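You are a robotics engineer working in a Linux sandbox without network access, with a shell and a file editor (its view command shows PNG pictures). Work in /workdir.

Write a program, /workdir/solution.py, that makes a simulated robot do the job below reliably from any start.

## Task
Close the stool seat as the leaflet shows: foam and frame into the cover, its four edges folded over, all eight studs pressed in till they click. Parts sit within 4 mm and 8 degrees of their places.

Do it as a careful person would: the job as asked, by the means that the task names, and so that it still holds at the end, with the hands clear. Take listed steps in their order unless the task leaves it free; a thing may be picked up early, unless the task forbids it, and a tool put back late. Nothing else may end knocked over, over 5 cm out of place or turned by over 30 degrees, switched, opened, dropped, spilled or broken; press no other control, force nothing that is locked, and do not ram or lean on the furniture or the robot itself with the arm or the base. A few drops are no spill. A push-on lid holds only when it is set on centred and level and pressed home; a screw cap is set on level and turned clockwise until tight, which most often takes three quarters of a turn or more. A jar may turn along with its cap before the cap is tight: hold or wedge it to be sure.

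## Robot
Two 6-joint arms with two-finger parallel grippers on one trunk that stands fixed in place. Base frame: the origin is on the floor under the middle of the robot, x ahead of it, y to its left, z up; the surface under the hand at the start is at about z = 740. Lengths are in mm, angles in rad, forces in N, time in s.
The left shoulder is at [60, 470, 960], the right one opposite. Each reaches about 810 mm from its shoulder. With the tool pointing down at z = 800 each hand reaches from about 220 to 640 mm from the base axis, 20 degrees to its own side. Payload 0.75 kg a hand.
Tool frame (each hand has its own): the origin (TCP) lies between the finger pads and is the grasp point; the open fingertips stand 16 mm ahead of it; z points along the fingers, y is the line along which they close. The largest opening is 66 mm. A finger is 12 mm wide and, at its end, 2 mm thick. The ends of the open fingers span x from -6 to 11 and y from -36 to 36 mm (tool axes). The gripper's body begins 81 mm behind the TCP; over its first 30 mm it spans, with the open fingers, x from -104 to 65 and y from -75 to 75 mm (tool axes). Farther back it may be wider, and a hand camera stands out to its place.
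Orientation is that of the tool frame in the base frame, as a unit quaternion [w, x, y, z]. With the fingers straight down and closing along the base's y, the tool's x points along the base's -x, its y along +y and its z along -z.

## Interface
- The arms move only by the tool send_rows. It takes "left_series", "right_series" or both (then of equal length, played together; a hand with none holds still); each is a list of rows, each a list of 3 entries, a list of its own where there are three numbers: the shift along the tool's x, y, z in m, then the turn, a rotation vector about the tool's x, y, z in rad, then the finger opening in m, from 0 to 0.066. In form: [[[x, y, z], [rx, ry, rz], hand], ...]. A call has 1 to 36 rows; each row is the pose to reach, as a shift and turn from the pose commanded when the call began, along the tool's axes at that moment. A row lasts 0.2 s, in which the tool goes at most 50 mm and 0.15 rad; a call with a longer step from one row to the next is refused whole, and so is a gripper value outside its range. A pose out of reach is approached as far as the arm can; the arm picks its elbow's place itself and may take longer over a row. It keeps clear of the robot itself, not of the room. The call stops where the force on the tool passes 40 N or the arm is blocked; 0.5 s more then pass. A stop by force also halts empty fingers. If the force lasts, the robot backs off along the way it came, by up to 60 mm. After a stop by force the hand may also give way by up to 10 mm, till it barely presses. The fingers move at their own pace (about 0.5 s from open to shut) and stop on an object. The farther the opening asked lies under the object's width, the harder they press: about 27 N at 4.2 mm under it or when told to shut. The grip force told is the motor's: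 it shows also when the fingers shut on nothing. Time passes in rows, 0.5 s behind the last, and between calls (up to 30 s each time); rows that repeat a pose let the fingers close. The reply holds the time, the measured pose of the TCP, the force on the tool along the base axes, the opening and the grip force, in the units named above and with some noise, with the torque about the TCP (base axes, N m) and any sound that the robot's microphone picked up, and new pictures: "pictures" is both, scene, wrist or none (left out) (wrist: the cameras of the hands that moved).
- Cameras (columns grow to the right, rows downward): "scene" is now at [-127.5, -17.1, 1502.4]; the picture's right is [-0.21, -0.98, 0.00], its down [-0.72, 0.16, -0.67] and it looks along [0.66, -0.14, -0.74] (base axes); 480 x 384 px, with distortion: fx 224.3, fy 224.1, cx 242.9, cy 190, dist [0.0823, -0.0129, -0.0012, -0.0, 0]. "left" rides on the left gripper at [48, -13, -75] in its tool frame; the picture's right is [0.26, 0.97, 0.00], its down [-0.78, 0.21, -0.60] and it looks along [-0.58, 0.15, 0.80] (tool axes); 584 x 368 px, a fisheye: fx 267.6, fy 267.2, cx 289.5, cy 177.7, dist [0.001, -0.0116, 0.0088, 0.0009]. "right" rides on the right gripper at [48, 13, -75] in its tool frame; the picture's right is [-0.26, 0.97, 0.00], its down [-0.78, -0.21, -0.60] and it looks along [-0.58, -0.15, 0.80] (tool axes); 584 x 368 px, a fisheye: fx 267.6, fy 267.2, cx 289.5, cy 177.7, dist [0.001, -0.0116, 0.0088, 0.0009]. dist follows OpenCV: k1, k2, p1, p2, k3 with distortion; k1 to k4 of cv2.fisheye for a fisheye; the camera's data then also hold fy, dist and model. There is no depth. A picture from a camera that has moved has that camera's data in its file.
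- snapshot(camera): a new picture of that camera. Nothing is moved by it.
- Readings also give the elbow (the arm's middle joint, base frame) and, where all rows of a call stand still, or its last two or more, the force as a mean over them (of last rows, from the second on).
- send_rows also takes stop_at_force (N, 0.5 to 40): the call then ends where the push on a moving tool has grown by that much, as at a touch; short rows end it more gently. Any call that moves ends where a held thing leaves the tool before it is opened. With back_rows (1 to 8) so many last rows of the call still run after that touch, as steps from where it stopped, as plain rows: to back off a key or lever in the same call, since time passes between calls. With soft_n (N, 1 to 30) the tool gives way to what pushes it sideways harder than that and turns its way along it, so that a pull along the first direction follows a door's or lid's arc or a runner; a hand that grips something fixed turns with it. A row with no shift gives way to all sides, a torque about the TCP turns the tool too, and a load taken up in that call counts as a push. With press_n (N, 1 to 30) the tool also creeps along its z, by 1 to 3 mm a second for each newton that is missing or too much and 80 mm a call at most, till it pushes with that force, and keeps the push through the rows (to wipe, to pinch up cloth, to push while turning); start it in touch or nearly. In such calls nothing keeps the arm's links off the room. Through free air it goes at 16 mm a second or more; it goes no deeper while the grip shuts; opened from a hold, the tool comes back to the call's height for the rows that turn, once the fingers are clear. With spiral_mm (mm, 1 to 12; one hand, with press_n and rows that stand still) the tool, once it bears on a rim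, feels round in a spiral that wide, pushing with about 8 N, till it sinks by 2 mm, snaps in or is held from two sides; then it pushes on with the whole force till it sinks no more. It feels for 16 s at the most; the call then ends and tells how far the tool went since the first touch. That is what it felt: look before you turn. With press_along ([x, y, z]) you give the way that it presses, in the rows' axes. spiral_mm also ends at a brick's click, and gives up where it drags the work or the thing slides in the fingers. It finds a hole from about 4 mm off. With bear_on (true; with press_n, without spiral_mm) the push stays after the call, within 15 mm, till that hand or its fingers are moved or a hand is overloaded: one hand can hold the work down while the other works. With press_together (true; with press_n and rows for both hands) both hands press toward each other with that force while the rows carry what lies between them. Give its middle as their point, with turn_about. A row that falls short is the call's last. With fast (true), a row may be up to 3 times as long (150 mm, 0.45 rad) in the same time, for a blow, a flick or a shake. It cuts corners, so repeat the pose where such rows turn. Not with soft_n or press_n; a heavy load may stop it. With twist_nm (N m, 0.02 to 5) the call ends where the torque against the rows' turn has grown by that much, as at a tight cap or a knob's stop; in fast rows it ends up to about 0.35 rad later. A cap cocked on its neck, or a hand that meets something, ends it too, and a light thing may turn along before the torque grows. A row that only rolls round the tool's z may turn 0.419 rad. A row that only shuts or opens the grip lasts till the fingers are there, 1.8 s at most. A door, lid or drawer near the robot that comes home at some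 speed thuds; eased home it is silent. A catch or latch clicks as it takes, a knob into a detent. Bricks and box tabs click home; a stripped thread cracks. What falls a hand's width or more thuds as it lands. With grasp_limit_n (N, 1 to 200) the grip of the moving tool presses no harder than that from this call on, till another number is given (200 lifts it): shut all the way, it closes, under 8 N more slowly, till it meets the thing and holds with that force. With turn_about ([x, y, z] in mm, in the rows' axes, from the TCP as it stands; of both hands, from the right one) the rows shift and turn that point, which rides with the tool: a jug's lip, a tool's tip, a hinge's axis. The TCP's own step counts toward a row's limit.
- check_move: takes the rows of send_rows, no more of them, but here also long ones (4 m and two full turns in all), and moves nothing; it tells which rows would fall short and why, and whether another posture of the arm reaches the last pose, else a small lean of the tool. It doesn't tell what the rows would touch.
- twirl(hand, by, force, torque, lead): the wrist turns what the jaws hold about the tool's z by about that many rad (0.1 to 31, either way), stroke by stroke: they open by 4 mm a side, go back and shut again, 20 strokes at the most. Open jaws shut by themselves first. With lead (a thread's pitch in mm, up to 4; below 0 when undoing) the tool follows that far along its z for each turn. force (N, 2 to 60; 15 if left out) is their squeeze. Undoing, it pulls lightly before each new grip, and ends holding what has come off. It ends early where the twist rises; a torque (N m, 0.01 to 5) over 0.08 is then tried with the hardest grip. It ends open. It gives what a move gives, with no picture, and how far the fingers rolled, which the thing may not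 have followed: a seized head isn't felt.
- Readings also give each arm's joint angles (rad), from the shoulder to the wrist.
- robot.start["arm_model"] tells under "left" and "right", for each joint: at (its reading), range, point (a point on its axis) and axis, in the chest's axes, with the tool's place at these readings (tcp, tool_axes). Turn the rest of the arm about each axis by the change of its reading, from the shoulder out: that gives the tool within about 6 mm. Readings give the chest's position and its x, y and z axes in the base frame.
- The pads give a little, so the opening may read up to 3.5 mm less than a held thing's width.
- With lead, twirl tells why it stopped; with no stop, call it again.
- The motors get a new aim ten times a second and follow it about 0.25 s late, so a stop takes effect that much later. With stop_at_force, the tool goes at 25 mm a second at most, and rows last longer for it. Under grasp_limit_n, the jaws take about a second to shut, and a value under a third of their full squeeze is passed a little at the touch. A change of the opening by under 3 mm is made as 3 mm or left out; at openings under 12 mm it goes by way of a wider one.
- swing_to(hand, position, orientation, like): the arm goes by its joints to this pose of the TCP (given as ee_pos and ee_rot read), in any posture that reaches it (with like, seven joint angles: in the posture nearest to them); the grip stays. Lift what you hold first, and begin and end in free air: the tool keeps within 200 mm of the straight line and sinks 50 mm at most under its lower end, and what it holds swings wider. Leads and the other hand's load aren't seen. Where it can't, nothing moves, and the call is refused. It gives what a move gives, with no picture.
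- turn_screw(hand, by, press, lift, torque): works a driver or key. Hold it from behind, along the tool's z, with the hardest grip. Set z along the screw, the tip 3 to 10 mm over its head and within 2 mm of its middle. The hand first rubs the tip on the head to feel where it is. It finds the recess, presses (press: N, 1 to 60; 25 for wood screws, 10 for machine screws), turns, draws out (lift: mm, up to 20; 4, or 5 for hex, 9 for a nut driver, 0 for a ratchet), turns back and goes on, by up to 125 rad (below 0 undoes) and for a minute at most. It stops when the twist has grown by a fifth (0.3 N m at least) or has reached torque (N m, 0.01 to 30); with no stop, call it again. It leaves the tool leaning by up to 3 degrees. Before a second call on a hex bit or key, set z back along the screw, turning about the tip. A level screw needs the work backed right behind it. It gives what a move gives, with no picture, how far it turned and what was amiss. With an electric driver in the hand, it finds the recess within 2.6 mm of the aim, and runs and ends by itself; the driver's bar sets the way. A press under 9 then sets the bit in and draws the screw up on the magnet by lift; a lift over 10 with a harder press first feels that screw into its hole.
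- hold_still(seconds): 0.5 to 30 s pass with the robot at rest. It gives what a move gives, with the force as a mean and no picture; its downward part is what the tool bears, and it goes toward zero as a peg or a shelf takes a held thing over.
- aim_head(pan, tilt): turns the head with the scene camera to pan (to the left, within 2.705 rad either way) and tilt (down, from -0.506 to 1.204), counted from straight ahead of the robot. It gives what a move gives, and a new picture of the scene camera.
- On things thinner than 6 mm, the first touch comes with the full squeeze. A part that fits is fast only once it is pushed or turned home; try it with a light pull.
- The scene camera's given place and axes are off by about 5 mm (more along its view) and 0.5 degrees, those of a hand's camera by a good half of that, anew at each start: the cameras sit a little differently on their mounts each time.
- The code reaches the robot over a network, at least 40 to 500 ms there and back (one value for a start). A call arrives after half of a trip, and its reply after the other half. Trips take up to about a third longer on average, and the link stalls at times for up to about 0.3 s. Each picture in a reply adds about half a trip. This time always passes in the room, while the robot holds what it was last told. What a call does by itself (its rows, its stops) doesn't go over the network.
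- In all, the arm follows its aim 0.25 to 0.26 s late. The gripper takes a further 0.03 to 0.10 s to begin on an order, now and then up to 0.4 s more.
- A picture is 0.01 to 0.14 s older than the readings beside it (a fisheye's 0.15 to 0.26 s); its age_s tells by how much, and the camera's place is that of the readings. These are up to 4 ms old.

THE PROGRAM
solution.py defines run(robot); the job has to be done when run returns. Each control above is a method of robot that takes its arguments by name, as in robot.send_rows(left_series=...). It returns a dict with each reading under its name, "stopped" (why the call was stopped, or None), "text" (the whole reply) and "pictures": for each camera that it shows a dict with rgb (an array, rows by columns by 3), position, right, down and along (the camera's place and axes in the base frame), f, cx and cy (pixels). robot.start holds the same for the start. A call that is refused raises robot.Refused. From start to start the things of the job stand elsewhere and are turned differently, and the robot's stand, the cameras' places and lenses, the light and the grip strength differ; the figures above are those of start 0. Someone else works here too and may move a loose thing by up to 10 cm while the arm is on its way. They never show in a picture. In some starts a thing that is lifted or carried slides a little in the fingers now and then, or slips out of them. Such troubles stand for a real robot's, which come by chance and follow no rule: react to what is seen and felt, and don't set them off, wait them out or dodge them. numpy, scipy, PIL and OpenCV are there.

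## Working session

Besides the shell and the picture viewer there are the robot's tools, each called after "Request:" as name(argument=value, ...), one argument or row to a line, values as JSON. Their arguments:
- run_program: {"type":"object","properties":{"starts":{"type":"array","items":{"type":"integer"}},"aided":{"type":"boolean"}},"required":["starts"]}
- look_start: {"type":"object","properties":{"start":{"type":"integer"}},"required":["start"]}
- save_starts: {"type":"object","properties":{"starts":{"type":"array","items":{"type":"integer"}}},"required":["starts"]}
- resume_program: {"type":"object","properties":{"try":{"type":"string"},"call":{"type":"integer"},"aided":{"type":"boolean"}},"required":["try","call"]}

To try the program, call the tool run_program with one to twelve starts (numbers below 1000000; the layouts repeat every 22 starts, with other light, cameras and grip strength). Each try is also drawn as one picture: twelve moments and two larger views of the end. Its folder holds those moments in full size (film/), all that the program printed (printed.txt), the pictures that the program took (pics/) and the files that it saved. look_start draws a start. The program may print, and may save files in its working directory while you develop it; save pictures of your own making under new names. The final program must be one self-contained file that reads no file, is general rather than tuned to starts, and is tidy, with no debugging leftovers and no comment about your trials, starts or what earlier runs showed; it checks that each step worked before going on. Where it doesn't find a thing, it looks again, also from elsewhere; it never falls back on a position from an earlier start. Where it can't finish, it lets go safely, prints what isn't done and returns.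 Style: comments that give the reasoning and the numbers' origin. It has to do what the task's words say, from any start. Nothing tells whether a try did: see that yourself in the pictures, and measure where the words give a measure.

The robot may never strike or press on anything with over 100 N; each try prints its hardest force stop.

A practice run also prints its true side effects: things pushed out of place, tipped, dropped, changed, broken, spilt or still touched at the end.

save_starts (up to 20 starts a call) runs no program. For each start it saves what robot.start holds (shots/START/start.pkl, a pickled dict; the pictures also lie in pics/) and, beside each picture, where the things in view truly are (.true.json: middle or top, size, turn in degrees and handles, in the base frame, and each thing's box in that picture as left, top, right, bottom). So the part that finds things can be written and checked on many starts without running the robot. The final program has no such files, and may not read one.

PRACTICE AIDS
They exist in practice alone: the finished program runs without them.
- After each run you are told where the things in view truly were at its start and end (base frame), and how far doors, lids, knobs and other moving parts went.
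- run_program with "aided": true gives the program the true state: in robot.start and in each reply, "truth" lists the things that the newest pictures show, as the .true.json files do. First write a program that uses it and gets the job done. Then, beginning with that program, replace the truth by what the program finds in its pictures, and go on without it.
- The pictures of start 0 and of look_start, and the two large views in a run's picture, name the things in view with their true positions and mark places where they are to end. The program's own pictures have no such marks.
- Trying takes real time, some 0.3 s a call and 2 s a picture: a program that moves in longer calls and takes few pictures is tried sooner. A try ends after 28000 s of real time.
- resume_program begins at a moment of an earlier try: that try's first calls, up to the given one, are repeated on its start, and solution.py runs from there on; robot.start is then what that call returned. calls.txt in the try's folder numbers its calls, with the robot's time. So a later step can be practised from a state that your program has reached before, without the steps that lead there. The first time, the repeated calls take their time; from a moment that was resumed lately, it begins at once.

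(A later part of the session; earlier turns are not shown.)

```bash
cd /workdir; cat src/40_room.py src/50_arm.py
```

```text
# ---------------------------------------------------------------- keeping clear

JOINT_LOW = np.array([-3.05, -1.815, 0.035, -3.05, 0.0, -3.05])
JOINT_HIGH = np.array([3.05, 1.222, 3.107, 3.05, 2.2, 3.05])
# Kept in hand at the joints' ends: the readings' error, a straight elbow, a straight wrist.
JOINT_SPARE_LOW = np.array([0.1, 0.1, 0.42, 0.1, 0.3, 0.1])
JOINT_SPARE_HIGH = np.array([0.1, 0.06, 0.2, 0.1, 0.08, 0.1])
JOINT_REACH = np.array([600, 600, 450, 200, 200, 100])      # mm that the hand moves for a rad


def within_range(q):
    return (q is not None and (q > JOINT_LOW + JOINT_SPARE_LOW).all()
            and (q < JOINT_HIGH - JOINT_SPARE_HIGH).all())


def awkward(q):
    """Near a straight elbow or wrist, small moves of the hand need large ones of the joints."""
    return 4 * max(1.1 - q[2], 0) ** 2 + 8 * max(0.8 - q[4], 0) ** 2 + 0.1 * (q[3] ** 2 + q[5] ** 2)


def hand_balls(hand, gap):
    """The gripper as balls (x, y, z, radius) in tool axes; the first 20 are the fingers."""
    finger = np.array([(0, 1.2, 14.5, 1.6), (6.2, 1.2, 14.5, 1.6), (-2, 3.5, 7, 3), (7, 3.5, 7, 3),
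                       (-5, 6.5, -4, 5), (7.5, 6.5, -4, 5), (-8, 10.5, -20, 7.5), (8, 10.5, -20, 7.5),
                       (-12, 16, -40, 12), (10, 16, -40, 12)]) + [0, gap / 2, 0, 0]
    roots = np.array([(x, gap / 2 + 22, -62, 18) for x in (-8, 8)])
    rail = [(x, y, -94, 18) for x in (-14, 14) for y in (-60, -30, 0, 30, 60)]
    body = [(51, 13 * SIDE[hand], -85, 19), (-80, 0, -112, 31), (-45, 0, -112, 31),
            (0, 0, -130, 37), (0, 0, -165, 37), (0, 0, -HAND, 42)]
    mirror = [1, -1, 1, 1]
    return np.vstack([finger, finger * mirror, roots, roots * mirror, rail, body])


def moved_balls(balls, pose):
    return np.c_[pose(balls[:, :3]), balls[:, 3]]


def arm_balls(hand, q, tool_balls):
    elbow, wrist, p, R, _ = links(hand, q)
    forearm = wrist + np.outer(np.linspace(0.17, 1, 6), elbow - wrist)
    return np.vstack([moved_balls(tool_balls, Pose(R, p)), np.c_[forearm, np.full(6, 45)]])


def slab_balls(size):
    """Balls that fill a part of a half length, half width and height."""
    x, y, r = size[0], size[1], size[2] / 2
    return grid(np.linspace(r - x, x - r, 9), np.linspace(r - y, y - r, 8), [r], [r])


def box(pose, low, high):
    """A box (middle, half sizes, axes) between two corners in the axes of a pose."""
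    low, high = np.array(low, float), np.array(high, float)
    return pose((low + high) / 2), (high - low) / 2, pose.R


class Obstacles:
    def __init__(self, boxes, balls):
        self.middles, self.halves, self.axes = (np.array(part) for part in zip(*boxes))
        self.balls = np.vstack([np.zeros((1, 4))] + balls)

    def local(self, points):
        return (points[None] - self.middles[:, None]) @ self.axes

    def gaps(self, balls):
        """From each of these balls to the nearest obstacle; negative where they overlap."""
        beyond = np.abs(self.local(balls[:, :3])) - self.halves[:, None]
        to_boxes = np.linalg.norm(np.maximum(beyond, 0), axis=2) + np.minimum(beyond.max(2), 0)
        to_balls = cdist(balls[:, :3], self.balls[:, :3]) - self.balls[:, 3]
        return np.minimum(to_boxes.min(0), to_balls.min(1)) - balls[:, 3]

    def hide(self, eye, points):
        """Which of the points an eye cannot see."""
        start = self.local(eye[None])
        way = self.local(points) - start + 1e-9
        low, high = ((s * self.halves[:, None] - start) / way for s in (-1, 1))
        enter, leave = np.minimum(low, high).max(2), np.maximum(low, high).min(2)
        hidden = (np.maximum(enter, 0) < np.minimum(leave, 1)).any(0)
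        ways, to_balls = points - eye, self.balls[:, :3] - eye
        along = np.clip(ways @ to_balls.T / (ways**2).sum(1)[:, None], 0, 1)
        apart = np.linalg.norm(along[..., None] * ways[:, None] - to_balls, axis=2)
        return hidden | (apart < self.balls[:, 3]).any(1)


FLOOR = level(0, 0, 0)
TABLE_TOP = box(FLOOR, (-500, -1500, -300), (1500, 1500, 0))
# The robot's own base plate, the post of its head and the feet of its arms.
TRUNK = [box(FLOOR, (-400, -640, 0), (181, 640, 97)), box(FLOOR, (-260, -70, 0), (-60, 70, 560))]
TRUNK += [box(level(60, -470 * s, 0), (-110, -85, 0), (75, 85, 270)) for s in (1, -1)]


# ---------------------------------------------------------------- moving an arm

# N m per rad, from the force read against how far a command lay beyond the table.
STIFFNESS = np.array([220.0, 220.0, 220.0, 60.0, 60.0, 60.0])


def friction_lag(hand, q, way):
    """By how much each joint rests off its command after moving that way (+1, -1).

    Measured in free air. The shoulder's friction grows with the lever of the hand's weight."""
    _, wrist, _, R, _ = links(hand, q)
    lever = np.hypot(*(wrist + 90 * R[:, 2] - shoulder(hand))[:2]) / 1000
    falling = np.array([0.17, 0.2 + 4.7 * lever, 0.65, 0.2, 0.4, 0.2])
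    rising = np.array([-0.17, 0.25, -0.05, -0.2, -0.1, -0.2])
    return (rising + falling + way * (rising - falling)) / 2 * DEG


class Arm:
    """Moves one arm in true coordinates, making up for its errors and its friction."""

    def __init__(self, robot, hand, chart):
        self.robot, self.hand, self.map = robot, hand, chart
        self.gap = 66.0
        self.holds = None                       # the name of its load
        self.gripped = self.held = None         # the load's pose in tool axes, at first and now
        self.snaps = 0                          # how many have been heard
        self.take(robot.start)
        self.aim = self.read.copy()             # the joints as last commanded
        self.way = np.zeros(6)                  # how each joint last moved
        self.sag = np.zeros(6)                  # lag beyond the friction's, as under a load

    def take(self, reply):
        self.reply = reply
        self.read = read_joints(reply, self.hand)
        self.width = reply[self.hand + "_finger_gap"]
        self.force = np.array(reply[self.hand + "_force"], float)
        self.snaps += "snap" in str(reply.get("heard"))

    @property
    def q(self):
        return self.map.true_joints(self.hand, self.read)

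    @property
    def pose(self):
        return forward(self.hand, self.q)

    def balls(self, loaded=True):
        """The hand and its load, in tool axes."""
        balls = hand_balls(self.hand, max(self.gap, self.width))
        if self.holds and loaded:
            load = STUD_BALLS if self.holds == "stud" else slab_balls(SIZES[self.holds])
            balls = np.vstack([balls, moved_balls(load, self.held)])
        return balls

    def joints(self, tool):
        q = inverse(self.hand, tool)
        if q is None:
            raise Trouble("a place is out of the %s arm's reach" % self.hand)
        return q

    def send(self, aims, **options):
        """Plays commanded joint angles as rows."""
        steps = []
        for a, b in zip([self.aim] + aims, aims):       # a row may go 50 mm and 0.15 rad
            size = forward(self.hand, a).apart(forward(self.hand, b), 333) / 45
            steps += list(np.linspace(a, b, int(size) + 2)[1:])
        for first in range(0, len(steps), 36):
            part, origin = steps[first:first + 36], ~forward(self.hand, self.aim)
            rows = [[(step.p / 1000).tolist(), rot_vector(step.R).tolist(), self.gap / 1000]
                    for step in (origin * forward(self.hand, a) for a in part)]
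            self.take(self.robot.send_rows(**{self.hand + "_series": rows}, **options))
            self.aim = self.read.copy() if self.reply["stopped"] else part[-1].copy()
            if self.holds and self.width < 8:           # all that is carried is over 14 mm wide
                lost, self.holds = self.holds, None
                raise Trouble("the %s has slipped out of the fingers" % lost)
            if self.reply["stopped"]:
                raise Trouble("the %s arm was stopped: %s" % (self.hand, self.reply["stopped"]))

    def resync(self):
        """Rows count from the last command, which is known for sure only after a swing."""
        tool = forward(self.hand, self.aim)
        x, y, z, w = Rotation.from_matrix(tool.R).as_quat()
        self.take(self.robot.swing_to(hand=self.hand, position=tool.p.tolist(), orientation=[w, x, y, z],
                                      like=np.insert(self.aim, 2, 0).tolist()))
        self.sag[:] = 0

    def grip(self, gap):
        """Sets the fingers, letting go of any load, and tells where they stop."""
        self.holds = None
        if gap != self.gap:
            self.gap = float(gap)
            self.send([self.aim] * 3)
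        return self.width

    def carry(self, name, pose):
        self.holds = name
        self.gripped = self.held = ~self.pose * pose

    def follow(self, path, pace=28.0, free=True):
        """Leads the joints along a path of true angles, at `pace` mm a row.

        A joint stays put while its command lies within its friction band, so each
        command stands at that end of the band towards which the joint is to move.
        What lag is left in free air is made up for in the next move."""
        goals = np.array([self.read] + [self.map.read_joints(self.hand, q) for q in path])
        moves = np.array([jacobian(self.hand, (a + b) / 2) @ (b - a) for a, b in zip(goals, goals[1:])])
        lengths = np.maximum(np.linalg.norm(moves[:, :3], axis=1), 330 * np.linalg.norm(moves[:, 3:], axis=1))
        along = np.r_[0, np.cumsum(lengths + 1e-6)]
        count = int(along[-1] / pace) + 1
        speeds = np.r_[0.35, 0.7, np.ones(count - 1), 0.7, 0.35] if along[-1] > 12 else np.ones(count)
        before, aim, aims = self.read, self.aim, []
        for s in np.cumsum(speeds) / speeds.sum() * along[-1]:
            goal = np.array([np.interp(s, along, g) for g in goals.T])
            moving = np.abs(goal - before) > 0.03 * DEG
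            self.way = np.where(moving, np.sign(goal - before), self.way)
            before = np.where(moving, goal, before)
            aim = np.where(moving, goal - friction_lag(self.hand, goal, self.way) - self.sag, aim)
            aims.append(aim)
        moved = np.abs(aim - self.aim) > 1e-9
        self.send(aims + [aim] * (along[-1] < 60))      # a row more lets it come to rest
        if free:
            lag = self.read - self.aim - friction_lag(self.hand, self.read, self.way)
            self.sag += moved * (0.3 if along[-1] > 100 else 0.7) * (lag - self.sag)

    def go(self, *tools, pace=15.0, free=True):
        """Moves the tool in straight lines from pose to pose."""
        path = []
        for a, b in zip((self.pose,) + tools, tools):
            path += [self.joints(a.toward(b, s)) for s in np.linspace(0, 1, int(a.apart(b, 170) / 10) + 2)[1:]]
        self.follow(path, pace, free)

    def settle(self, tool, within=1.0, point=TIP, lever=80.0):
        """Corrects in free air until a point of the tool is that near its place.

        A turn counts as the shift at the lever's end. Joints are moved on the way
        they last went, where that will do, since turning one back is less exact."""
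        for _ in range(5):
            now = self.pose
            miss = np.r_[tool(point) - now(point), lever * rot_vector(tool.R @ now.R.T)]
            if np.linalg.norm(miss * [1, 1, 0.6, 0.6, 0.6, 0.6]) < within:
                break
            J = jacobian(self.hand, self.q)
            J = np.vstack([J[:3] + np.cross(J[3:].T, now.R @ point).T, lever * J[3:]]) * DEG
            way = np.where(self.way == 0, 1, self.way)
            costs = np.diag(np.r_[np.full(6, 0.4), 1.5, 4, 2.5, 1.2, 1.2, 0.8])
            on_back = nnls(np.vstack([np.c_[J * way, -J * way], costs]), np.r_[miss, np.zeros(12)])[0]
            self.follow([self.q + way * (on_back[:6] - on_back[6:]) * DEG], 6)

    def reach(self, tool, pace=12.0, **options):
        self.go(tool, pace=pace)
        self.settle(tool, **options)

    def nudge(self, shift):
        """Shifts the command itself, which in contact changes the push."""
        self.send(list(np.linspace(self.aim, self.joints(forward(self.hand, self.aim) + shift), 3)[1:]))

    def push(self, force):
        """Adds a force (N) at the fingertips, by winding each joint up as far as that takes."""
        J = jacobian(self.hand, self.q)
        step = (J[:3].T + np.cross(J[3:].T, self.pose.R @ TIP)) @ force / 1000 / STIFFNESS
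        self.send([self.aim + step / 2, self.aim + step])

    def look(self, margin=4):
        """A picture from the hand at rest, with the fingers masked."""
        self.send([self.aim] * 2, pictures="wrist")
        pic = Picture(self.hand, self.reply["pictures"][self.hand])
        pic.q, pic.gap = self.read, self.width
        return self.mask(self.map.correct(pic), margin)

    def mask(self, pic, margin):
        pic.free = np.zeros_like(pic.free)
        cv2.circle(pic.free, tuple(int(c) for c in pic.c), 272, 1, -1)      # the fisheye's disc
        for hull in finger_hulls(pic.gap):
            edges = np.concatenate([np.linspace(a, b, 5) for a, b in itertools.combinations(hull, 2)])
            uv = pic.pixels((~self.map.seat(self.hand))(edges))
            cv2.fillConvexPoly(pic.free, cv2.convexHull(np.round(uv).astype(np.int32)), 0)
        pic.free = cv2.erode(pic.free, cv2.getStructuringElement(cv2.MORPH_ELLIPSE, (2 * margin + 1,) * 2))
        return pic
```

```bash
cd /workdir; cat src/60_cell.py
```

```text
# ---------------------------------------------------------------- the workplace

VIEW = unit(np.array([-0.33, 0.0, 0.94]))       # the middle of the view past the open fingers
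# Where the things can be: the middle and the reach of the field, and the turns (degrees).
BETWEEN = level(420, 0, 0), (190, 640), range(0, 180, 5)        # the base plate and the leaflet
FIELDS = {"cover": BETWEEN, "foam": BETWEEN, "frame": BETWEEN,
          "leaflet": (level(690, 0, 0), (190, 320), range(-25, 25, 5)),
          "block left": (level(600, 300, 0), (180, 220), range(0, 180, 6)),
          "block right": (level(600, -380, 0), (180, 220), range(0, 180, 6))}
PARTS = ("cover", "foam", "frame")


def kind(name):
    return name.split()[0]


def grey_for(pic, name):
    return pic.rgb @ np.float32(COLOURS.get(kind(name), (1, 0, 0)))


class Stud:
    """A loose stud, or a dark spot that may be one."""

    def __init__(self, pose, sure, pin=0):
        self.pose, self.sure = pose, sure
        self.pin = pin          # how many edge points of its pin have been seen from near
        self.failures = 0       # how often a hand has gone for it

    def among(self, studs):
        """Those that are the same as this one: two heads are at least 17 mm apart."""
        return [stud for stud in studs if np.linalg.norm(stud.pose.p - self.pose.p) < 15]


class Cell:
    """The robot and what it knows of the things around it."""

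    def __init__(self, robot):
        self.robot = robot
        self.map = Map(robot.start)
        self.arms = {hand: Arm(robot, hand, self.map) for hand in SIDE}
        self.things = {}                # each thing's pose, as last seen
        self.inside = []                # the parts that are in the cover
        self.frame_seat = Pose(p=SEATS["frame"] * UP)       # the frame's pose in the cover's axes
        self.folded = set()             # the cover's edges that are
        self.studs = []                 # those that are loose
        self.filled = set()             # the holes that have a stud
        self.clicked = set()            # and those whose stud has snapped in
        self.foldings = [0] * 4         # how often each edge has been led over
        self.wall = -612.0              # its y; the nearest it can be, until it is seen
        self.random = np.random.default_rng(0)

    def other(self, arm):
        return self.arms["left" if arm.hand == "right" else "right"]

    # ------------------------------------------------------------ what is in the way

    def holder(self, name):
        return next((arm for arm in self.arms.values() if arm.holds == name), None)

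    def pose(self, name):
        arm = self.holder(name)
        return arm.pose * arm.held if arm else self.things[name]

    def boxes(self, name):
        pose = self.pose(name)
        if name == "leaflet":       # the board, and the stand behind it
            return [box(pose * Pose(rot_y(30 * DEG)), (-3, -211, 0), (8, 211, 303)),
                    box(pose, (100, -211, 0), (200, 211, 170))]
        if name != "cover":
            x, y, z = SIZES[kind(name)]
            return [box(pose, (-x, -y, 0), (x, y, z))]
        framed = "frame" in self.inside
        found = [box(pose, (-HINGE[0], -HINGE[1], 0), (*HINGE, SEATS["frame"] + 2 if self.inside else 4))]
        for k in range(4):
            side, out, half = pose * quarter(k), HINGE[k % 2], HINGE[1 - k % 2]
            top = SEAT_TOP if k in self.folded else FRAME_TOP if framed else RIM
            found.append(box(side, (WINDOW[k % 2] if framed else out - 3, -half, 0), (out, half, top)))
            if k not in self.folded:
                found.append(box(side * Pose(rot_y(OPEN), (out, 0, RIM)), (-42, 6 - half, 12), (0, half - 6, 18)))
        return found

    def obstacles(self, arm=None, without=()):
        """All that an arm has to keep clear of, the other arm included."""
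        boxes = TRUNK + [box(FLOOR, (-500, -2000, 0), (2000, self.wall, 1500))]
        boxes += [] if "table" in without else [TABLE_TOP]
        boxes += [b for name in self.things if name not in without and not (arm and arm.holds == name)
                  for b in self.boxes(name)]
        balls = [arm_balls(a.hand, a.q, a.balls(loaded=False)) for a in self.arms.values()
                 if a is not arm and a not in without]
        if "studs" not in without:
            balls += [moved_balls(STUD_BALLS, stud.pose) for stud in self.studs if stud not in without]
            balls += [np.r_[self.things["cover"](HOLES[k] + SUNK * UP), 10.5] for k in self.filled]
        return Obstacles(boxes, balls)

    def floor(self, points):
        """The height of what a stud would rest on at these places."""
        z = np.full(len(points), TABLE)
        for name, pose in self.things.items():
            apart = np.abs((~pose)(points)[:, :2])
            if kind(name) == "block":
                z[(apart < SIZES["block"][:2]).all(1)] += SIZES["block"][2]
            elif name == "cover":
                z[(apart < HINGE).all(1)] = TABLE + SEAT_TOP
                z[(apart < WINDOW).all(1)] = TABLE + SEATS["frame"] + 2
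        return z

    # ------------------------------------------------------------ going places

    def cost(self, arm, tools, balls, obstacles, margin=8.0, finger_margin=None):
        """How awkward and tight some tool poses are for an arm; infinite where one won't do."""
        path = []
        for tool in tools:
            path.append(inverse(arm.hand, tool))
            if not within_range(path[-1]):
                return np.inf
        spare = np.inf
        for q in path:
            gaps = obstacles.gaps(arm_balls(arm.hand, q, balls)) - margin
            gaps[:20] += 0 if finger_margin is None else margin - finger_margin
            spare = min(spare, gaps.min())
            if spare < 0:
                return np.inf
        return max(map(awkward, path)) + 2 / (1 + spare)

    def travel(self, arm, tool, without=()):
        """Goes to a pose by the shortest of some routes that keep clear."""
        obstacles, balls = self.obstacles(arm, without), arm.balls()

        def clearance(q):
            return obstacles.gaps(arm_balls(arm.hand, q, balls)).min()

        def clear(a, b):
            """20 mm are kept for lag and corner cutting, less only near a tight end."""
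            for q in np.linspace(a, b, int(np.abs((b - a) * JOINT_REACH).sum() / 18) + 2)[::-1]:
                away = [np.abs((q - end) * JOINT_REACH).sum() for end in (start, goal)]
                if clearance(q) < min(20, *(c - 1 + 0.1 * d for c, d in zip(at_ends, away))):
                    return False
            return True

        start, goal = arm.q, arm.joints(tool)
        at_ends = clearance(start), clearance(goal)
        for route in self.routes(arm.hand, start, goal):
            if all(clear(a, b) for a, b in zip(route, route[1:])):
                return arm.follow([q for a, b in zip(route, route[1:]) for q in np.linspace(a, b, 9)[1:]], 32)
        raise Trouble("no clear way for the %s arm" % arm.hand)

    def routes(self, hand, start, goal):
        """The direct way, ways with the ends lifted or drawn back, then ways round at random."""
        def off(q, up, back):
            tool = forward(hand, q)
            return inverse(hand, tool + (up * UP - back * heading(bearing(tool.p - shoulder(hand)))))

        yield [start, goal]
        shifts = [(0, 0), (50, 0), (60, 60), (130, 30), (130, 130), (220, 100)]
        pairs = sorted(itertools.product(shifts, shifts), key=np.sum)[1:]
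        lifted = [[start, off(start, *a), off(goal, *b), goal] for a, b in pairs]
        lifted = [route for route in lifted if all(q is not None for q in route)]
        yield from lifted
        for _ in range(300 if lifted else 0):
            route = lifted[self.random.integers(len(lifted))]
            via = (route[1] + route[2]) / 2 + self.random.normal([0, -0.3, 0, 0, 0, 0], 0.35)
            if within_range(via):
                yield route[:2] + [via] + route[2:]

    def park(self, *arms):
        """In front of its shoulder and high, an arm hides little from the head's camera."""
        for arm in arms or self.arms.values():
            tool = Pose(tool_axes(0), [330, -440 * SIDE[arm.hand], 1010])
            if arm.pose.apart(tool, 100) > 50:
                self.travel(arm, tool)

    def make_way(self, arm, tool):
        """Parks the other arm if it is near the middle, or near where this one is going."""
        other = self.other(arm)
        if other.pose.p[1] * SIDE[other.hand] > -150 or np.linalg.norm(other.pose.p - tool.p) < 450:
            self.park(other)

    def views(self, arm, target, distances, count, leans=(-30, 40), margin=30):
        """Random tool poses, in reach and in the clear, from which the camera looks at a point."""
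        obstacles, balls, seat = self.obstacles(arm), arm.balls(), self.map.seat(arm.hand)
        for _ in range(count):
            turn, lean, tip, distance = self.random.uniform(*zip((-100, 100), leans, (-25, 25), distances))
            R = tool_axes(bearing(target - shoulder(arm.hand)) + turn * DEG, lean * DEG) @ rot(tip * DEG * OUT)
            tool = pinned(R, seat.p + distance * VIEW, target)
            if self.cost(arm, [tool], balls, obstacles, margin) < np.inf:
                yield tool

    def in_view(self, arm, tool, points, obstacles):
        """Which points the hand's camera would show clear of the fingers and of obstacles."""
        camera = tool * self.map.seat(arm.hand)
        X = unit((~camera)(points))
        # The picture spans 60 degrees aside and 35 upward; the fingers begin 8 above its middle.
        shown = (X[:, 2] > 0.6) & (X[:, 1] > -0.55) & ((X[:, 1] < -0.14) | (np.abs(X[:, 0] + 0.05) < 0.22))
        shown[shown] = ~obstacles.hide(camera.p, points[shown])
        return shown

    # ------------------------------------------------------------ seeing the parts

    def outline(self, name, frame_seat=None):
        holder = self.holder(name)
        if name == "foam" and holder:   # all of it shrinks with the 28 mm bridge that the fingers squeeze
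            return Outline(squashed(FOAM.points, None, 1 - (holder.width - 1) / 28), *FOAM.vectors[1:], FOAM.part)
        if name != "cover":
            return OUTLINES[kind(name)]
        parts = [edge_outline(k, k in self.folded) for k in range(4)]
        if "frame" in self.inside:      # its holes lie under the edges, so only its window counts
            parts.append(joined([rectangle(WINDOW, 20, -1, 8)], INSIDE).moved(frame_seat or self.frame_seat))
        return joined(parts)

    def fit(self, pic, name, around, span, turns, degrees=0.7):
        """Searches a picture for a thing around a pose. Gives the best fit, if that is good."""
        outline, grey = self.outline(name), grey_for(pic, name)
        hiding = self.obstacles(self.arms.get(pic.name), (name, "table", "studs"))
        if pic.fisheye:
            cell, tries, reaches, mm, tilt = 4.0, 3, (12, 8, 5, 3, 2, 2), 6 * degrees, degrees
        else:       # from the head, height and tilt cannot be told
            cell, tries, reaches, mm, tilt = 6.0, 6, (4, 3, 2, 2), [6, 6, 0.3], 0.03
        best = None
        for guess in [around] + search(pic, grey, outline, around, span, np.array(turns) * DEG, cell, tries):
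            shown = outline.only(~hiding.hide(pic.camera.p, guess(outline.points + UP)))
            if len(shown.points) < 20:
                continue
            fit = Fit(pic, grey, shown, guess, reaches, mm, [tilt, tilt, 2])
            if best is None or fit.count > best.count:
                best = fit
            if pic.fisheye and fit.share > 0.85:
                break
        enough = (0.2 if pic.fisheye else 0.3) * len(outline.points)
        return best if best and best.share > 0.6 and best.count > enough else None

    def enter(self, name, fit):
        """Takes a thing's pose from a fit. The parts look the same when turned half round."""
        half_turn = name == "cover" and fit.pose.yaw < 0
        self.things[name] = fit.pose * quarter(2 * half_turn)

    def resting(self, name):
        """A thing's last pose, made level on the table again."""
        pose = self.things[name]
        return level(*pose.p[:2], pose.yaw)

    def sight(self, pic, name, span=16):
        """Updates a thing from a picture, if it is within span of where it was."""
        turn = min(span // 15 * 3, 15)
        fit = self.fit(pic, name, self.resting(name), (span, span), range(-turn, turn + 1, 3))
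        if fit:
            self.enter(name, fit)
        return fit

    def overview(self):
        return self.map.correct(Picture("scene", self.robot.snapshot(camera="scene")["pictures"]["scene"]))

    def locate(self, *names):
        """Finds things anew: from the head, else with the arms out of its way, else from a hand."""
        pic = self.overview()
        for name in names:
            fit = self.fit(pic, name, *FIELDS[name])
            if not fit:
                self.park()
                pic = self.overview()
                fit = self.fit(pic, name, *FIELDS[name]) or self.seek(name)
            self.enter(name, fit)
        return pic

    def seek(self, name):
        """Looks along a thing's field from high above, with the hands that are free."""
        field, span, turns = FIELDS[name]
        for y in sorted(np.arange(-480, 481, 160), key=lambda y: abs(y - self.things.get(name, field).p[1])):
            arm, around = self.arms["left" if y > 0 else "right"], field + [0, y - field.p[1], 0]
            tool = None if arm.holds else next(self.views(arm, around.p, (380, 450), 300, margin=80), None)
            if tool:
                self.travel(arm, tool)
                fit = self.fit(arm.look(), name, around, (span[0], 110), turns, degrees=3)
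                if fit:
                    return fit
        raise Trouble("the %s is not to be seen" % name)

    def confirm(self, arm, name, within=12.0):
        """Looks at a thing from where the hand is, else from the head.

        A plan that was made for another place is given up."""
        before = self.things[name]
        fit = self.sight(arm.look(), name) or self.sight(self.overview(), name)
        if not fit or self.things[name].apart(before, 150) > within:
            raise Trouble("the %s is not where it was" % name)

    def see_room(self, pic):
        """Finds the blocks, and the wall on the right, where the table's purple ends."""
        for name in ("block left", "block right"):
            fit = self.fit(pic, name, *FIELDS[name])
            if fit and fit.share > 0.85:
                self.enter(name, fit)
        ys = np.arange(-580, -800, -4.0)
        points = grid(np.arange(250, 850, 10.0), ys, [TABLE])
        tint = sample(np.log((pic.rgb[..., 2] + 5) / (pic.rgb[..., 1] + 5)), pic.project(points))
        fall = -gaussian_filter1d(tint.reshape(-1, len(ys)), 1.5, order=1)
        # The wall shows along the whole table; an arm or a part covers under half of that.
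        self.wall = ys[np.median(fall, 0).argmax()] + 6

    # ------------------------------------------------------------ seeing the studs

    def plain(self, pic, points, reach):
        """Whether a stud's head at each point would show whole in a hand picture, and within reach."""
        uv, rim = pic.project(points)[:, None], 11 * pic.scale(points)[:, None, None] * RING
        shown = sample(pic.free, uv + rim, cv2.INTER_NEAREST).all(1) & (pic.f[0] < reach * pic.scale(points))
        shown[shown] = ~self.obstacles(self.arms[pic.name], ("studs",)).hide(pic.camera.p, points[shown])
        return shown

    def note_studs(self, pic, reach=340):
        """Replaces what is known of the studs and their blocks by what a hand picture shows."""
        for name in self.things:
            if kind(name) == "block" and pic.shows(self.things[name](BLOCK.points)).mean() > 0.3:
                self.sight(pic, name)
        points = grid(np.arange(190, 860, 2.0), np.arange(self.wall + 10, 500, 2.0), [0.0])
        points = points[np.linalg.norm(points[:, :2] - pic.camera.p[:2], axis=1) < reach]
        points[:, 2] = self.floor(points) + 15
        seated = self.things["cover"](HOLES[sorted(self.filled)] + SUNK * UP)
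        found = []
        for spot, share in itertools.islice(dark_spots(pic, points[pic.shows(points)]), 25):
            if not self.plain(pic, spot[None], reach)[0] or (cdist([spot], seated) < 16).any():
                continue
            fit, pin = make_out_stud(pic, spot, spot[2] - 15), 0
            for old in self.studs:      # what was seen of its pin before holds, if it fits as well
                if old.pin and np.linalg.norm(old.pose.p - fit.pose.p) < 18:
                    again = fit_stud(pic, along_ray(pic, old.pose, fit.pose.p), 4, [3, 3, 0.01])
                    if again.score > fit.score - 3:
                        fit, pin = again, old.pin
            if fit.score > 22:
                pin = max(pin, (fit.good & (fit.part == 1)).sum() * (pic.scale(spot) > 1))
                found.append((fit.score, Stud(fit.pose, True, pin)))
            elif share > 0.7:
                found.append((0, Stud(Pose(p=spot), False)))
        new = []
        for _, stud in sorted(found, key=lambda pair: -pair[0]):
            if not stud.among(new):
                new.append(stud)
                stud.failures = max((old.failures for old in stud.among(self.studs)), default=0)
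        self.studs = new + [old for old in self.studs
                            if not old.among(new) and not self.plain(pic, old.pose.p[None], reach)[0]]
        return new

    def sweep(self, wanted, views):
        """Looks over the table, each time at most of what is still unseen, until enough studs are known."""
        points = grid(np.arange(215, 830, 30.0), np.arange(self.wall + 30, 480, 30.0), [0.0])
        points[:, 2] = self.floor(points) + 12
        weights = np.where(points[:, 0] > 480, 1, 0.2)      # they are laid out behind the parts
        for _ in range(views):
            if sum(stud.sure for stud in self.studs) >= wanted or not weights.any():
                return
            options = []
            for arm in (a for a in self.arms.values() if not a.holds):
                hiding = self.obstacles(arm, ("studs",))
                for target in points[self.random.choice(len(points), 40, p=weights / weights.sum())]:
                    for tool in self.views(arm, target, (220, 280), 6, (-5, 35)):
                        near = np.linalg.norm(points - tool(self.map.seat(arm.hand).p), axis=1) < 300
                        options.append((self.in_view(arm, tool, points, hiding) & near, arm, tool))
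            if options:
                shown, arm, tool = max(options, key=lambda option: weights[option[0]].sum())
                arm.grip(66)
                self.make_way(arm, tool)
                self.travel(arm, tool)
                pic = arm.look()
                self.note_studs(pic)
                weights[shown] *= 0.3
                weights[self.plain(pic, points, 300)] = 0

    # ------------------------------------------------------------ the first look round

    def survey(self):
        """Finds the things from the head, calibrates each arm by them, and looks for the studs."""
        self.robot.aim_head(pan=0.0, tilt=0.85)
        for arm in self.arms.values():
            arm.grip(66)
            self.park(arm)
            arm.resync()
        self.see_room(self.locate(*PARTS, "leaflet"))
        anchors = self.anchor({})
        for arm in self.arms.values():
            for _ in range(3):      # a part that is moved meanwhile spoils the round
                before, count = anchors, len(self.map.sightings)
                self.calibrate(arm, {name: key for name, (key, _) in anchors.items()})
                anchors = self.anchor(anchors, count)
                if all(anchors[name] is before[name] for name in PARTS):
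                    break
        self.see_room(self.locate(*PARTS, "leaflet"))
        self.sweep(len(HOLES), 6)

    def anchor(self, anchors, count=None):
        """Gives each part's key in the map, and its pose before the head's camera.

        A part that has moved gets a new key, and the sightings after the first count are dropped."""
        anchors, pic = dict(anchors), self.locate(*PARTS)
        for name in PARTS:
            fit = self.fit(pic, name, self.resting(name), (6, 6), [0])
            if fit is None:
                raise Trouble("the %s does not show well from the head" % name)
            if name not in anchors or np.linalg.norm(fit.relative.p - anchors[name][1].p) > 3:
                if count is not None:
                    self.map.forget_since(count)
                anchors[name], count = ((name, len(self.map.values)), fit.relative), None
                self.map.note(pic, fit, anchors[name][0])
        return anchors

    def see_fingers(self, pic):
        """The fingertips in the picture tell how the camera sits on the hand."""
        tool = pic.camera * ~self.map.seat(pic.name)
        fits = [Fit(pic, pic.rgb[..., 0], finger_outline(pic.gap), tool * Pose(p=shift), (14, 10, 6, 4, 2, 2),
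                    3, 0.3, free=np.ones_like(pic.free))
                for shift in np.vstack([np.zeros(3), 3.5 * np.eye(3), -3.5 * np.eye(3)])]
        best = max(fits, key=lambda fit: fit.count)
        if best.count > 0.9 * len(best.seen):
            self.map.note(pic, best)
        return best.count > 0.9 * len(best.seen)

    def calibrate(self, arm, keys, count=8):
        """Looks at the two nearest parts from postures that differ as much as may be."""
        near = sorted(PARTS, key=lambda name: np.linalg.norm(self.things[name].p - shoulder(arm.hand)))[:2]
        # The arm may as yet be 40 mm from where it is read.
        choices = [[arm.joints(tool) for tool in self.views(arm, self.things[name](40 * UP), (220, 330), 300,
                                                             (-30, 25), 60)] for name in near]
        picked = [arm.q]
        for k in range(count):
            picked.append(max(choices[k % 2] or choices[0], key=lambda q: np.linalg.norm(
                (picked - q) * [2, 2, 1.5, 1, 1.3, 0.7], axis=1).min()))
        del picked[0]
        fingers = 0
        for k in range(count):
            self.travel(arm, forward(arm.hand, picked.pop(np.abs(picked - arm.q).max(1).argmin())))
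            pic = arm.look()
            fingers += fingers < 2 and self.see_fingers(pic)
            for name in near:
                arm.mask(pic, 5 if fingers else 20)
                if pic.shows(self.things[name](self.outline(name).points)).mean() > 0.45:
                    span, turn = (60, 12) if k < 3 else (24, 6)
                    around = level(*self.map.values[keys[name]])
                    fit = self.fit(pic, name, around, (span, span), range(-turn, turn + 1, 3), 3)
                    if fit and fit.count > 0.3 * len(fit.seen):
                        self.map.note(pic, fit, keys[name])
                        self.things[name] = level(*self.map.values[keys[name]])
        self.park(arm)
```

```bash
cd /workdir; cat src/70_parts.py src/30_map.py
```

```text
# ---------------------------------------------------------------- foam, frame and edges

# The cover's working places, midway between the arms. At the far one a finger has room
# between its front edge and the base plate; at the near one each arm reaches all of it.
FAR, NEAR = np.array([403.0, 0, TABLE]), np.array([364.0, 0, TABLE])
# What the cover is drawn by as it fills: its wall, the foam's holes, the frame's window.
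# Each has the height of the fingertips, then the reach from the middle and the
# fingers' gap towards a short side and towards a long one.
HANDLES = [(34, (138, 66), (123, 66)), (26, (57, 20), (22, 66)), (52, (81, 66), (71, 66))]
GRIP_GAPS = {"foam": 48, "frame": 66}
# The fingertips' way round a hinge (outward, up): in under the edge, over the top, down onto it.
FOLD = [(57, 0), (47, 1), (41, 9), (33, 20), (24, 28), (13, 32), (-3, 32), (-15, 27), (-22, 20), (-25, 15)]


def best(options, lack):
    """The rest of the option whose first entry, its cost, is lowest."""
    option = min(options, key=lambda option: option[0], default=[np.inf])
    if option[0] == np.inf:
        raise Trouble(lack)
    return option[1:]


def part_grips(name):
    """Costs and tool poses, in the part's axes, for taking it."""
    if name == "foam":      # by the bridge between its two holes, half way down
        for k, lean in itertools.product((1, 3), range(10, 41, 6)):
            R = tool_axes(0, lean * DEG)
            yield ((lean - 22) / 25) ** 2, quarter(k) * pinned(R, TIP, [0.3 * lean, 0, 21])
    else:                   # by the middle of a rail, with the tips above the cover's wall
        for k, way, lean in itertools.product(range(4), (1, -1), (0, 15, -15)):
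            middle = (SIZES["frame"][k % 2] + WINDOW[k % 2]) / 2
            R = tool_axes(way * 90 * DEG, lean * DEG)
            yield abs(lean) / 20 + (k % 2 == 0), quarter(k) * pinned(R, TIP, [middle, 0, 8])


def seat(cover, name, half_turns):
    return cover * Pose(p=SEATS[name] * UP) * quarter(2 * half_turns)


class Upholsterer(Cell):
    """Puts foam and frame into the cover and folds its edges."""

    # ------------------------------------------------------------ moving the cover

    def room_toward(self, goal):
        """The shift (cover's axes) towards a place by which the cover can slide without meeting a thing."""
        cover, wall = self.resting("cover"), rectangle(HINGE, 15, 1, 0).points
        held = [arm.holds for arm in self.arms.values()]
        obstacles = self.obstacles(without=("cover", "table", *held, *self.arms.values()))

        def spare(shift):
            return obstacles.gaps(np.c_[cover(wall) + shift, np.zeros(len(wall))]).min()

        for y, x in itertools.product(np.linspace(1, 0, 11), (1, 0.5, 0)):
            shift = (goal - cover.p) * [x, y, 0]
            if all(spare(s * shift) > min(45, spare(0) - 2) for s in (0.5, 1)):
                return shift @ cover.R
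        return np.zeros(3)

    def draw_cover(self, goal):
        """Slides the cover to a place, by two fingertips against one of its inner sides after another."""
        height, *sides = HANDLES[len(self.inside)]
        for _ in range(5):
            x, y, _ = self.room_toward(goal)
            if abs(x) < 15 and abs(y) < 6:
                return
            k = 1 + 2 * (y < 0) if abs(x) < 15 or y * self.things["cover"].R[0, 1] < -20 else 2 * (x < 0)
            (inner, gap), way = sides[k % 2], abs((x, y)[k % 2])
            side, options = self.things["cover"] * quarter(k), []
            for arm in (a for a in self.arms.values() if not a.holds):
                obstacles, balls = self.obstacles(arm, (self.other(arm),)), hand_balls(arm.hand, gap)[20:]
                for lean, roll in itertools.product(range(-10, 36, 5), (0, np.pi)):
                    # A finger reaches 5 beyond its tip's middle, and widens at 20 degrees.
                    out = inner - 5 - 13 * np.tan(max(20 - lean, 0) * DEG)
                    hook = pinned(tool_axes(0, lean * DEG) @ rot_z(roll), TIP, [out, 0, height])
                    tools = [side * (hook + shift) for shift in ([-12, 0, 60], [-12, 0, 0], [way, 0, 0])]
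                    options.append((self.cost(arm, tools, balls, obstacles) + abs(lean - 20) / 30, arm, hook))
            arm, hook = best(options, "no arm can slide the cover")
            self.park(self.other(arm))
            arm.grip(gap)
            self.travel(arm, side * (hook + [-12, 0, 60]))
            self.confirm(arm, "cover")
            side = self.things["cover"] * quarter(k)
            arm.reach(side * (hook + [-12, 0, 25]), 8)
            arm.go(side * (hook + [-12, 0, 0]), pace=5)
            arm.go(side * (hook + [way, 0, 0]), pace=5, free=False)
            self.things["cover"] += way * side.R[:, 0]
            arm.go(side * (hook + [way - 10, 0, 2]), side * (hook + [way - 10, 0, 60]), pace=8, free=False)
            self.locate("cover")

    # ------------------------------------------------------------ foam and frame

    def seat_cost(self, arm, name, grip, cover):
        """The cost of laying a part into a cover with this grip, and the half turn that goes with it."""
        obstacles = self.obstacles(arm, ("cover", name, self.other(arm)))
        balls = hand_balls(arm.hand, GRIP_GAPS[name])
        return min((self.cost(arm, [seat(cover, name, k) * grip + z * UP for z in (0, 100)], balls, obstacles), k)
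                   for k in (0, 1))

    def plan_part(self, name, cover):
        part, options = self.things[name], []
        for arm in self.arms.values():
            obstacles, balls = self.obstacles(arm, (name, self.other(arm))), hand_balls(arm.hand, GRIP_GAPS[name])
            for cost, grip in part_grips(name):
                tools = [part * grip, (part * grip).back(70), part * grip + 100 * UP]
                cost += self.cost(arm, tools, balls, obstacles, 10, 3)
                if cost < np.inf:
                    options.append((cost + self.seat_cost(arm, name, grip, cover)[0], arm, grip))
        return best(options, "no grip takes the %s into the cover" % name)

    def take_part(self, name):
        self.locate(name, "cover")
        if not self.inside:
            self.draw_cover(FAR)
        try:
            arm, grip = self.plan_part(name, self.things["cover"])
        except Trouble:
            arm, grip = self.plan_part(name, Pose(self.things["cover"].R, FAR))
        self.park(self.other(arm))
        arm.grip(GRIP_GAPS[name])
        self.travel(arm, (self.things[name] * grip).back(70))
        self.confirm(arm, name)
        arm.reach((self.things[name] * grip).back(32))
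        self.confirm(arm, name, 6)
        tool = self.things[name] * grip
        arm.reach(tool.back(22), 6)
        arm.go(tool, pace=6)
        low, high = (10, 32) if name == "foam" else (45, 58)    # the bridge gives, the rail does not
        if not low < arm.grip(0) < high:
            raise Trouble("the fingers missed the %s" % name)
        arm.carry(name, self.things[name])
        arm.go(tool + 3 * UP, tool + (self.way_out(name) + 3 * UP), pace=5, free=False)
        arm.go(arm.pose + 105 * UP, pace=12)
        return arm

    def way_out(self, name):
        """The shift that frees a part from under the cover's edges, which it would lift."""
        part, cover = self.things[name], self.things["cover"]
        apart = (~cover)(part.p)[:2] / HINGE
        away = cover.R[:, np.abs(apart).argmax()] * np.sign(apart[np.abs(apart).argmax()]) * [1, 1, 0]
        rim = (~cover)(part(rectangle(SIZES[name], 0, 1, 0).points))[:, :2]
        for distance in range(0, 80, 5):        # the open edges stand out by 40 mm
            if (np.abs(rim + (distance * away @ cover.R)[:2]) - HINGE).max(1).min() > 48:
                break
        return distance * away

    def watch(self, watcher, name):
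        """Brings the free hand to where it sees most of the cover and of the part over it, steeply."""
        middle, eye = self.things["cover"](60 * UP), self.map.seat(watcher.hand).p
        points = [self.pose(n)(self.outline(n).points[::3] + UP) for n in ("cover", name)]
        hiding = self.obstacles(watcher, ("cover", name))
        options = [(-np.prod([self.in_view(watcher, tool, p, hiding).mean() for p in points])
                    * unit(tool(eye) - middle)[2] ** 2, tool)
                   for tool in self.views(watcher, middle, (280, 420), 900, (-10, 30), 50)]
        watcher.grip(66)
        self.travel(watcher, *best(options, "no place to watch from"))

    def see_load(self, arm, watcher, span):
        """Sees the cover and the held part in one picture, so that the arms' errors drop out."""
        pic = watcher.look()
        if not self.sight(pic, "cover", span):
            raise Trouble("the cover is not where it was")
        if arm.holds == "frame":
            fit = self.fit(pic, "frame", self.pose("frame"), (span, span), range(-6, 7, 3), 1.5)
            if not fit:
                raise Trouble("the frame does not show in the hand")
        else:
            # White on white, only the foam's holes and its near side show. That will
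            # do, since it can slide and tip between the fingers but not move across them.
            foam, outline = arm.pose * arm.gripped, self.outline("foam")
            near = (((~foam)(pic.camera.p) - outline.points) * outline.darker).sum(1) > 0
            shown = ~self.obstacles(watcher, ("foam",)).hide(pic.camera.p, foam(outline.points + UP))
            fit = Fit(pic, grey_for(pic, "foam"), outline.only(shown & (near | (outline.part == INSIDE))), foam,
                      (10, 6, 4, 2, 2), [1.5, 3, 3], [3, 0.4, 0.4], warp=squashed, play=[0.03])
        arm.held = ~arm.pose * fit.pose
        return fit

    def put_in(self, name):
        arm = self.holder(name) or self.take_part(name)
        watcher = self.other(arm)
        if self.seat_cost(arm, name, ~arm.held, self.things["cover"])[0] == np.inf:
            self.draw_cover(FAR)
        cost, half_turns = self.seat_cost(arm, name, ~arm.held, self.things["cover"])
        if cost == np.inf:
            raise Trouble("the cover is out of the %s arm's reach" % arm.hand)

        def over(height):
            """The tool's pose with the part's underside that high in the cover's axes."""
            return seat(self.things["cover"], name, half_turns) * ~arm.held + (height - SEATS[name]) * UP

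        self.travel(arm, over(104))
        self.watch(watcher, name)
        self.see_load(arm, watcher, 30)
        for height in (78, RIM + 8, RIM + 8, RIM + 8):      # over the open edges, then just over the wall
            arm.reach(over(height), 6, point=arm.held.p, within=1.3, lever=110)
            self.see_load(arm, watcher, 8)
            if height == RIM + 8 and (over(height) * arm.held).apart(self.pose(name), 120) < 2:
                break
        arm.go(over(SEATS[name] - 2), pace=4, free=False)
        self.see_load(arm, watcher, 8)
        self.check_seated(name, ~self.things["cover"] * self.pose(name))
        self.park(watcher)
        arm.grip(48 if name == "foam" else 60)
        del self.things[name]
        self.inside.append(name)
        arm.go(arm.pose.back(60), pace=8, free=False)
        self.park(arm)

    def check_seated(self, name, pose):
        """A part that rests on the wall is at least 5 mm high on that side, or 2 degrees aslant."""
        if np.abs(pose.p[:2]).max() > 5 or pose.p[2] > SEATS[name] + 3 or pose.tilt > 3 * DEG:
            raise Trouble("the %s has not gone right into the cover" % name)

    # ------------------------------------------------------------ the edges

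    def inspect(self, arm):
        """Looks at the whole cover from above, and tells from the picture which edges are folded."""
        points = self.things["cover"](self.outline("cover").points[::3] + UP)
        hiding = self.obstacles(arm, ("cover", "studs"))
        arm.grip(66)
        self.travel(arm, *best([(awkward(arm.joints(tool)) / 20 - self.in_view(arm, tool, points, hiding).mean(), tool)
                                for tool in self.views(arm, self.things["cover"](60 * UP), (270, 340), 400, (-20, 10))],
                               "no place to look at the cover from"))
        pic = arm.look()
        fit = self.sight(pic, "cover", 30)
        if not fit:
            raise Trouble("the cover is not where it was")
        for k in range(4):
            seen = fit.seen & (fit.part == k)
            if seen.sum() > 10 and fit.good[seen].mean() < 0.4:
                self.folded ^= {k}
                other = self.sight(pic, "cover")
                if not other or other.count <= fit.count:
                    self.folded -= {k}      # half way counts as open
        fit = Fit(pic, grey_for(pic, "cover"), self.outline("cover", Pose(p=SEATS["frame"] * UP)), self.things["cover"],
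                  (4, 3, 2, 2), 4, 0.7, warp=frame_shifted, play=[2, 2, DEG])
        self.frame_seat = level(*fit.x[7:], SEATS["frame"])

    def plan_fold(self, k):
        hinge = self.things["cover"] * quarter(k) * Pose(p=(HINGE[k % 2], 0, RIM))
        options = []
        for arm in self.arms.values():
            around = [self.obstacles(arm, (self.other(arm), *skip)) for skip in ((), ("cover",))]
            balls = hand_balls(arm.hand, 0)
            # The leans keep the finger's tapering side about upright against the edge.
            for (lean, roll), aside, along in itertools.product(
                    ((20, 0), (12, 180), (5, 180), (0, 180)), range(-40, 41, 10), (0, 40, -40, 70, -70)):
                R = rot(aside * DEG * OUT) @ tool_axes(np.pi, lean * DEG) @ rot_z(roll * DEG)
                hooks = [pinned(R, TIP, [out, along, up]) for out, up in [(57, 55), (57, 35)] + FOLD]
                tools = [hinge * hooks[i] for i in (0, 2, -1)]
                cost = self.cost(arm, tools, balls, around[1], 6, 3)
                if cost < np.inf and self.cost(arm, tools, balls[20:], around[0], 5) < np.inf:
                    options.append((cost + abs(aside) / 30 + abs(along) / 100 + (20 - lean) / 50, arm, hooks))
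        return best(options, "an edge is out of reach")

    def fold(self, k):
        """Lifts edge k over with the shut fingers and lays it onto the frame."""
        self.draw_cover(FAR if k == 1 else NEAR)
        arm, hooks = self.plan_fold(k)
        self.park(self.other(arm))
        self.inspect(arm)
        if k in self.folded:
            return
        hinge = self.things["cover"] * quarter(k) * Pose(p=(HINGE[k % 2], 0, RIM))
        # Where an edge has not stayed down, the fingers follow it farther in and down.
        tools = [hinge * hook for hook in hooks[:-1] + [hooks[-1] + self.foldings[k] * np.array([-3, 0, -2])]]
        self.foldings[k] += 1
        arm.grip(0)
        self.travel(arm, tools[0])
        arm.reach(tools[1], 8)
        arm.go(tools[2], pace=6)
        arm.go(*tools[3:-2], pace=5, free=False)
        arm.go(*tools[-2:], pace=2, free=False)
        self.folded.add(k)
        arm.go(tools[-1] + 45 * UP, pace=10, free=False)
        self.inspect(arm)
        if k not in self.folded:
            raise Trouble("the edge has not stayed down")


# ---------------------------------------------------------------- self-calibration

# The readings are off by a steady angle in each joint (most in the wrist), by a
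# little sag under the hand's weight, and by the camera's seat on the hand. These
# are the sizes to expect: 6 offsets, 4 sags (rad per m of lever), 3 + 3 for the seat.
ARM_SPREAD = np.r_[np.array([2, 1, 1, 3, 2, 3]) * DEG, np.array([0.5, 0.5, 4, 2]) * DEG,
                   [4.0] * 3, [0.4 * DEG] * 3]
SCENE_SPREAD = np.r_[[6.0] * 3, [0.5 * DEG] * 3]
THING_SPREAD = np.array([40.0, 40.0, 0.3])
SLACK = np.r_[[0.4] * 3, [0.1 * DEG] * 3]       # what this model leaves unexplained


def joint_error(hand, q, values):
    error = values[:6].copy()
    error[1:5] -= values[6:10] * jacobian(hand, q)[2, 1:5] / 1000
    return error


class Sighting:
    """Where a camera saw a thing on the table, or its own fingers (key None), and how surely."""

    def __init__(self, pic, fit, key):
        self.name, self.told, self.q = pic.name, pic.told, pic.q
        self.keys = (pic.name,) if key is None else (pic.name, key)
        self.relative, self.at, self.trust = fit.relative, None, 1.0
        X, across = fit.points[fit.good], fit.across[fit.good]
        uv = pic.pixels(X)
        slope = np.array([((pic.pixels(X + 0.01 * e) - uv) * across).sum(1) / 0.01
                          for e in np.eye(3)]).T
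        J = np.c_[slope, np.cross(X, slope), np.ones(len(X))]
        miss = ((uv - fit.uv[fit.good]) * across).sum(1)
        # Neighbouring edge points err together, so each counts as 0.5 px only.
        doubt = np.linalg.inv(J.T @ J / 0.25 + np.diag(np.r_[[50.0] * 3, [0.3] * 3, 0.3] ** -2))
        self.best = -(doubt @ J.T @ miss / 0.25)[:6]
        self.weight = np.linalg.inv(np.linalg.cholesky(doubt[:6, :6] + np.diag(SLACK**2)))

    def misses(self, chart, values):
        if len(self.keys) == 1:
            expected = ~chart.seat(self.name, values)
        else:
            expected = ~chart.camera(self.name, self.told, self.q, values[:-3]) * level(*values[-3:])
        miss = expected * ~self.relative
        return self.weight @ (np.r_[miss.p, rot_vector(miss.R)] - self.best)


class Map:
    """Estimates the arms' errors, the cameras' seats and the things' poses together.

    Each sighting ties a camera to a thing; all are solved by least squares."""

    def __init__(self, start):
        self.values, self.priors, self.seats, self.sightings = {}, {}, {}, []
        self.add("scene", np.zeros(6), SCENE_SPREAD)
        for hand in SIDE:
            self.add(hand, np.zeros(16), ARM_SPREAD)
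            camera = Picture(hand, start["pictures"][hand]).told
            self.seats[hand] = ~forward(hand, read_joints(start, hand)) * camera

    def add(self, key, values, spread):
        self.values[key] = np.array(values, float)
        self.priors[key] = np.array(values, float), np.array(spread, float)

    def true_joints(self, hand, q):
        return q + joint_error(hand, q, self.values[hand])

    def read_joints(self, hand, q):
        return q - joint_error(hand, q - self.values[hand][:6], self.values[hand])

    def seat(self, hand, values=None):
        """The camera's pose in tool axes."""
        values = self.values[hand] if values is None else values
        return Pose(rot(values[13:16]) @ self.seats[hand].R, self.seats[hand].p + values[10:13])

    def camera(self, name, told, q, values):
        if name == "scene":
            return Pose(rot(values[3:]) @ told.R, told.p + values[:3])
        return forward(name, q + joint_error(name, q, values)) * self.seat(name, values)

    def correct(self, pic):
        pic.camera = self.camera(pic.name, pic.told, pic.q, self.values[pic.name])
        return pic

    def note(self, pic, fit, key=None):
        if key is not None and key not in self.values:
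            self.add(key, [*fit.pose.p[:2], fit.pose.yaw], THING_SPREAD)
        self.sightings.append(Sighting(pic, fit, key))
        self.solve()
        self.correct(pic)

    def forget_since(self, count):
        del self.sightings[count:]
        self.solve()

    def solve(self):
        keys = list(self.values)
        ends = np.cumsum([len(self.values[k]) for k in keys])
        where = {k: np.arange(e - len(self.values[k]), e) for k, e in zip(keys, ends)}
        prior, spread = (np.concatenate([self.priors[k][i] for k in keys]) for i in (0, 1))
        x = np.concatenate([self.values[k] for k in keys])
        for _ in range(6):
            H, g = np.diag(spread ** -2.0), (x - prior) / spread**2
            for s in self.sightings:
                i = np.concatenate([where[k] for k in s.keys])
                if s.at is None or np.abs((x[i] - s.at) / spread[i]).max() > 0.15:
                    s.at, s.r = x[i], s.misses(self, x[i])
                    steps = spread[i] * 1e-4
                    s.J = np.array([s.misses(self, x[i] + e) - s.r
                                    for e in np.diag(steps)]).T / steps
                    r = s.r
                else:                                   # a sighting far off counts less
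                    r = s.r + s.J @ (x[i] - s.at)
                    s.trust = 1 / (1 + r @ r / 40)
                H[np.ix_(i, i)] += s.trust * s.J.T @ s.J
                g[i] += s.trust * s.J.T @ r
            x = x - np.linalg.solve(H, g)
        for k in keys:
            self.values[k] = x[where[k]]
```

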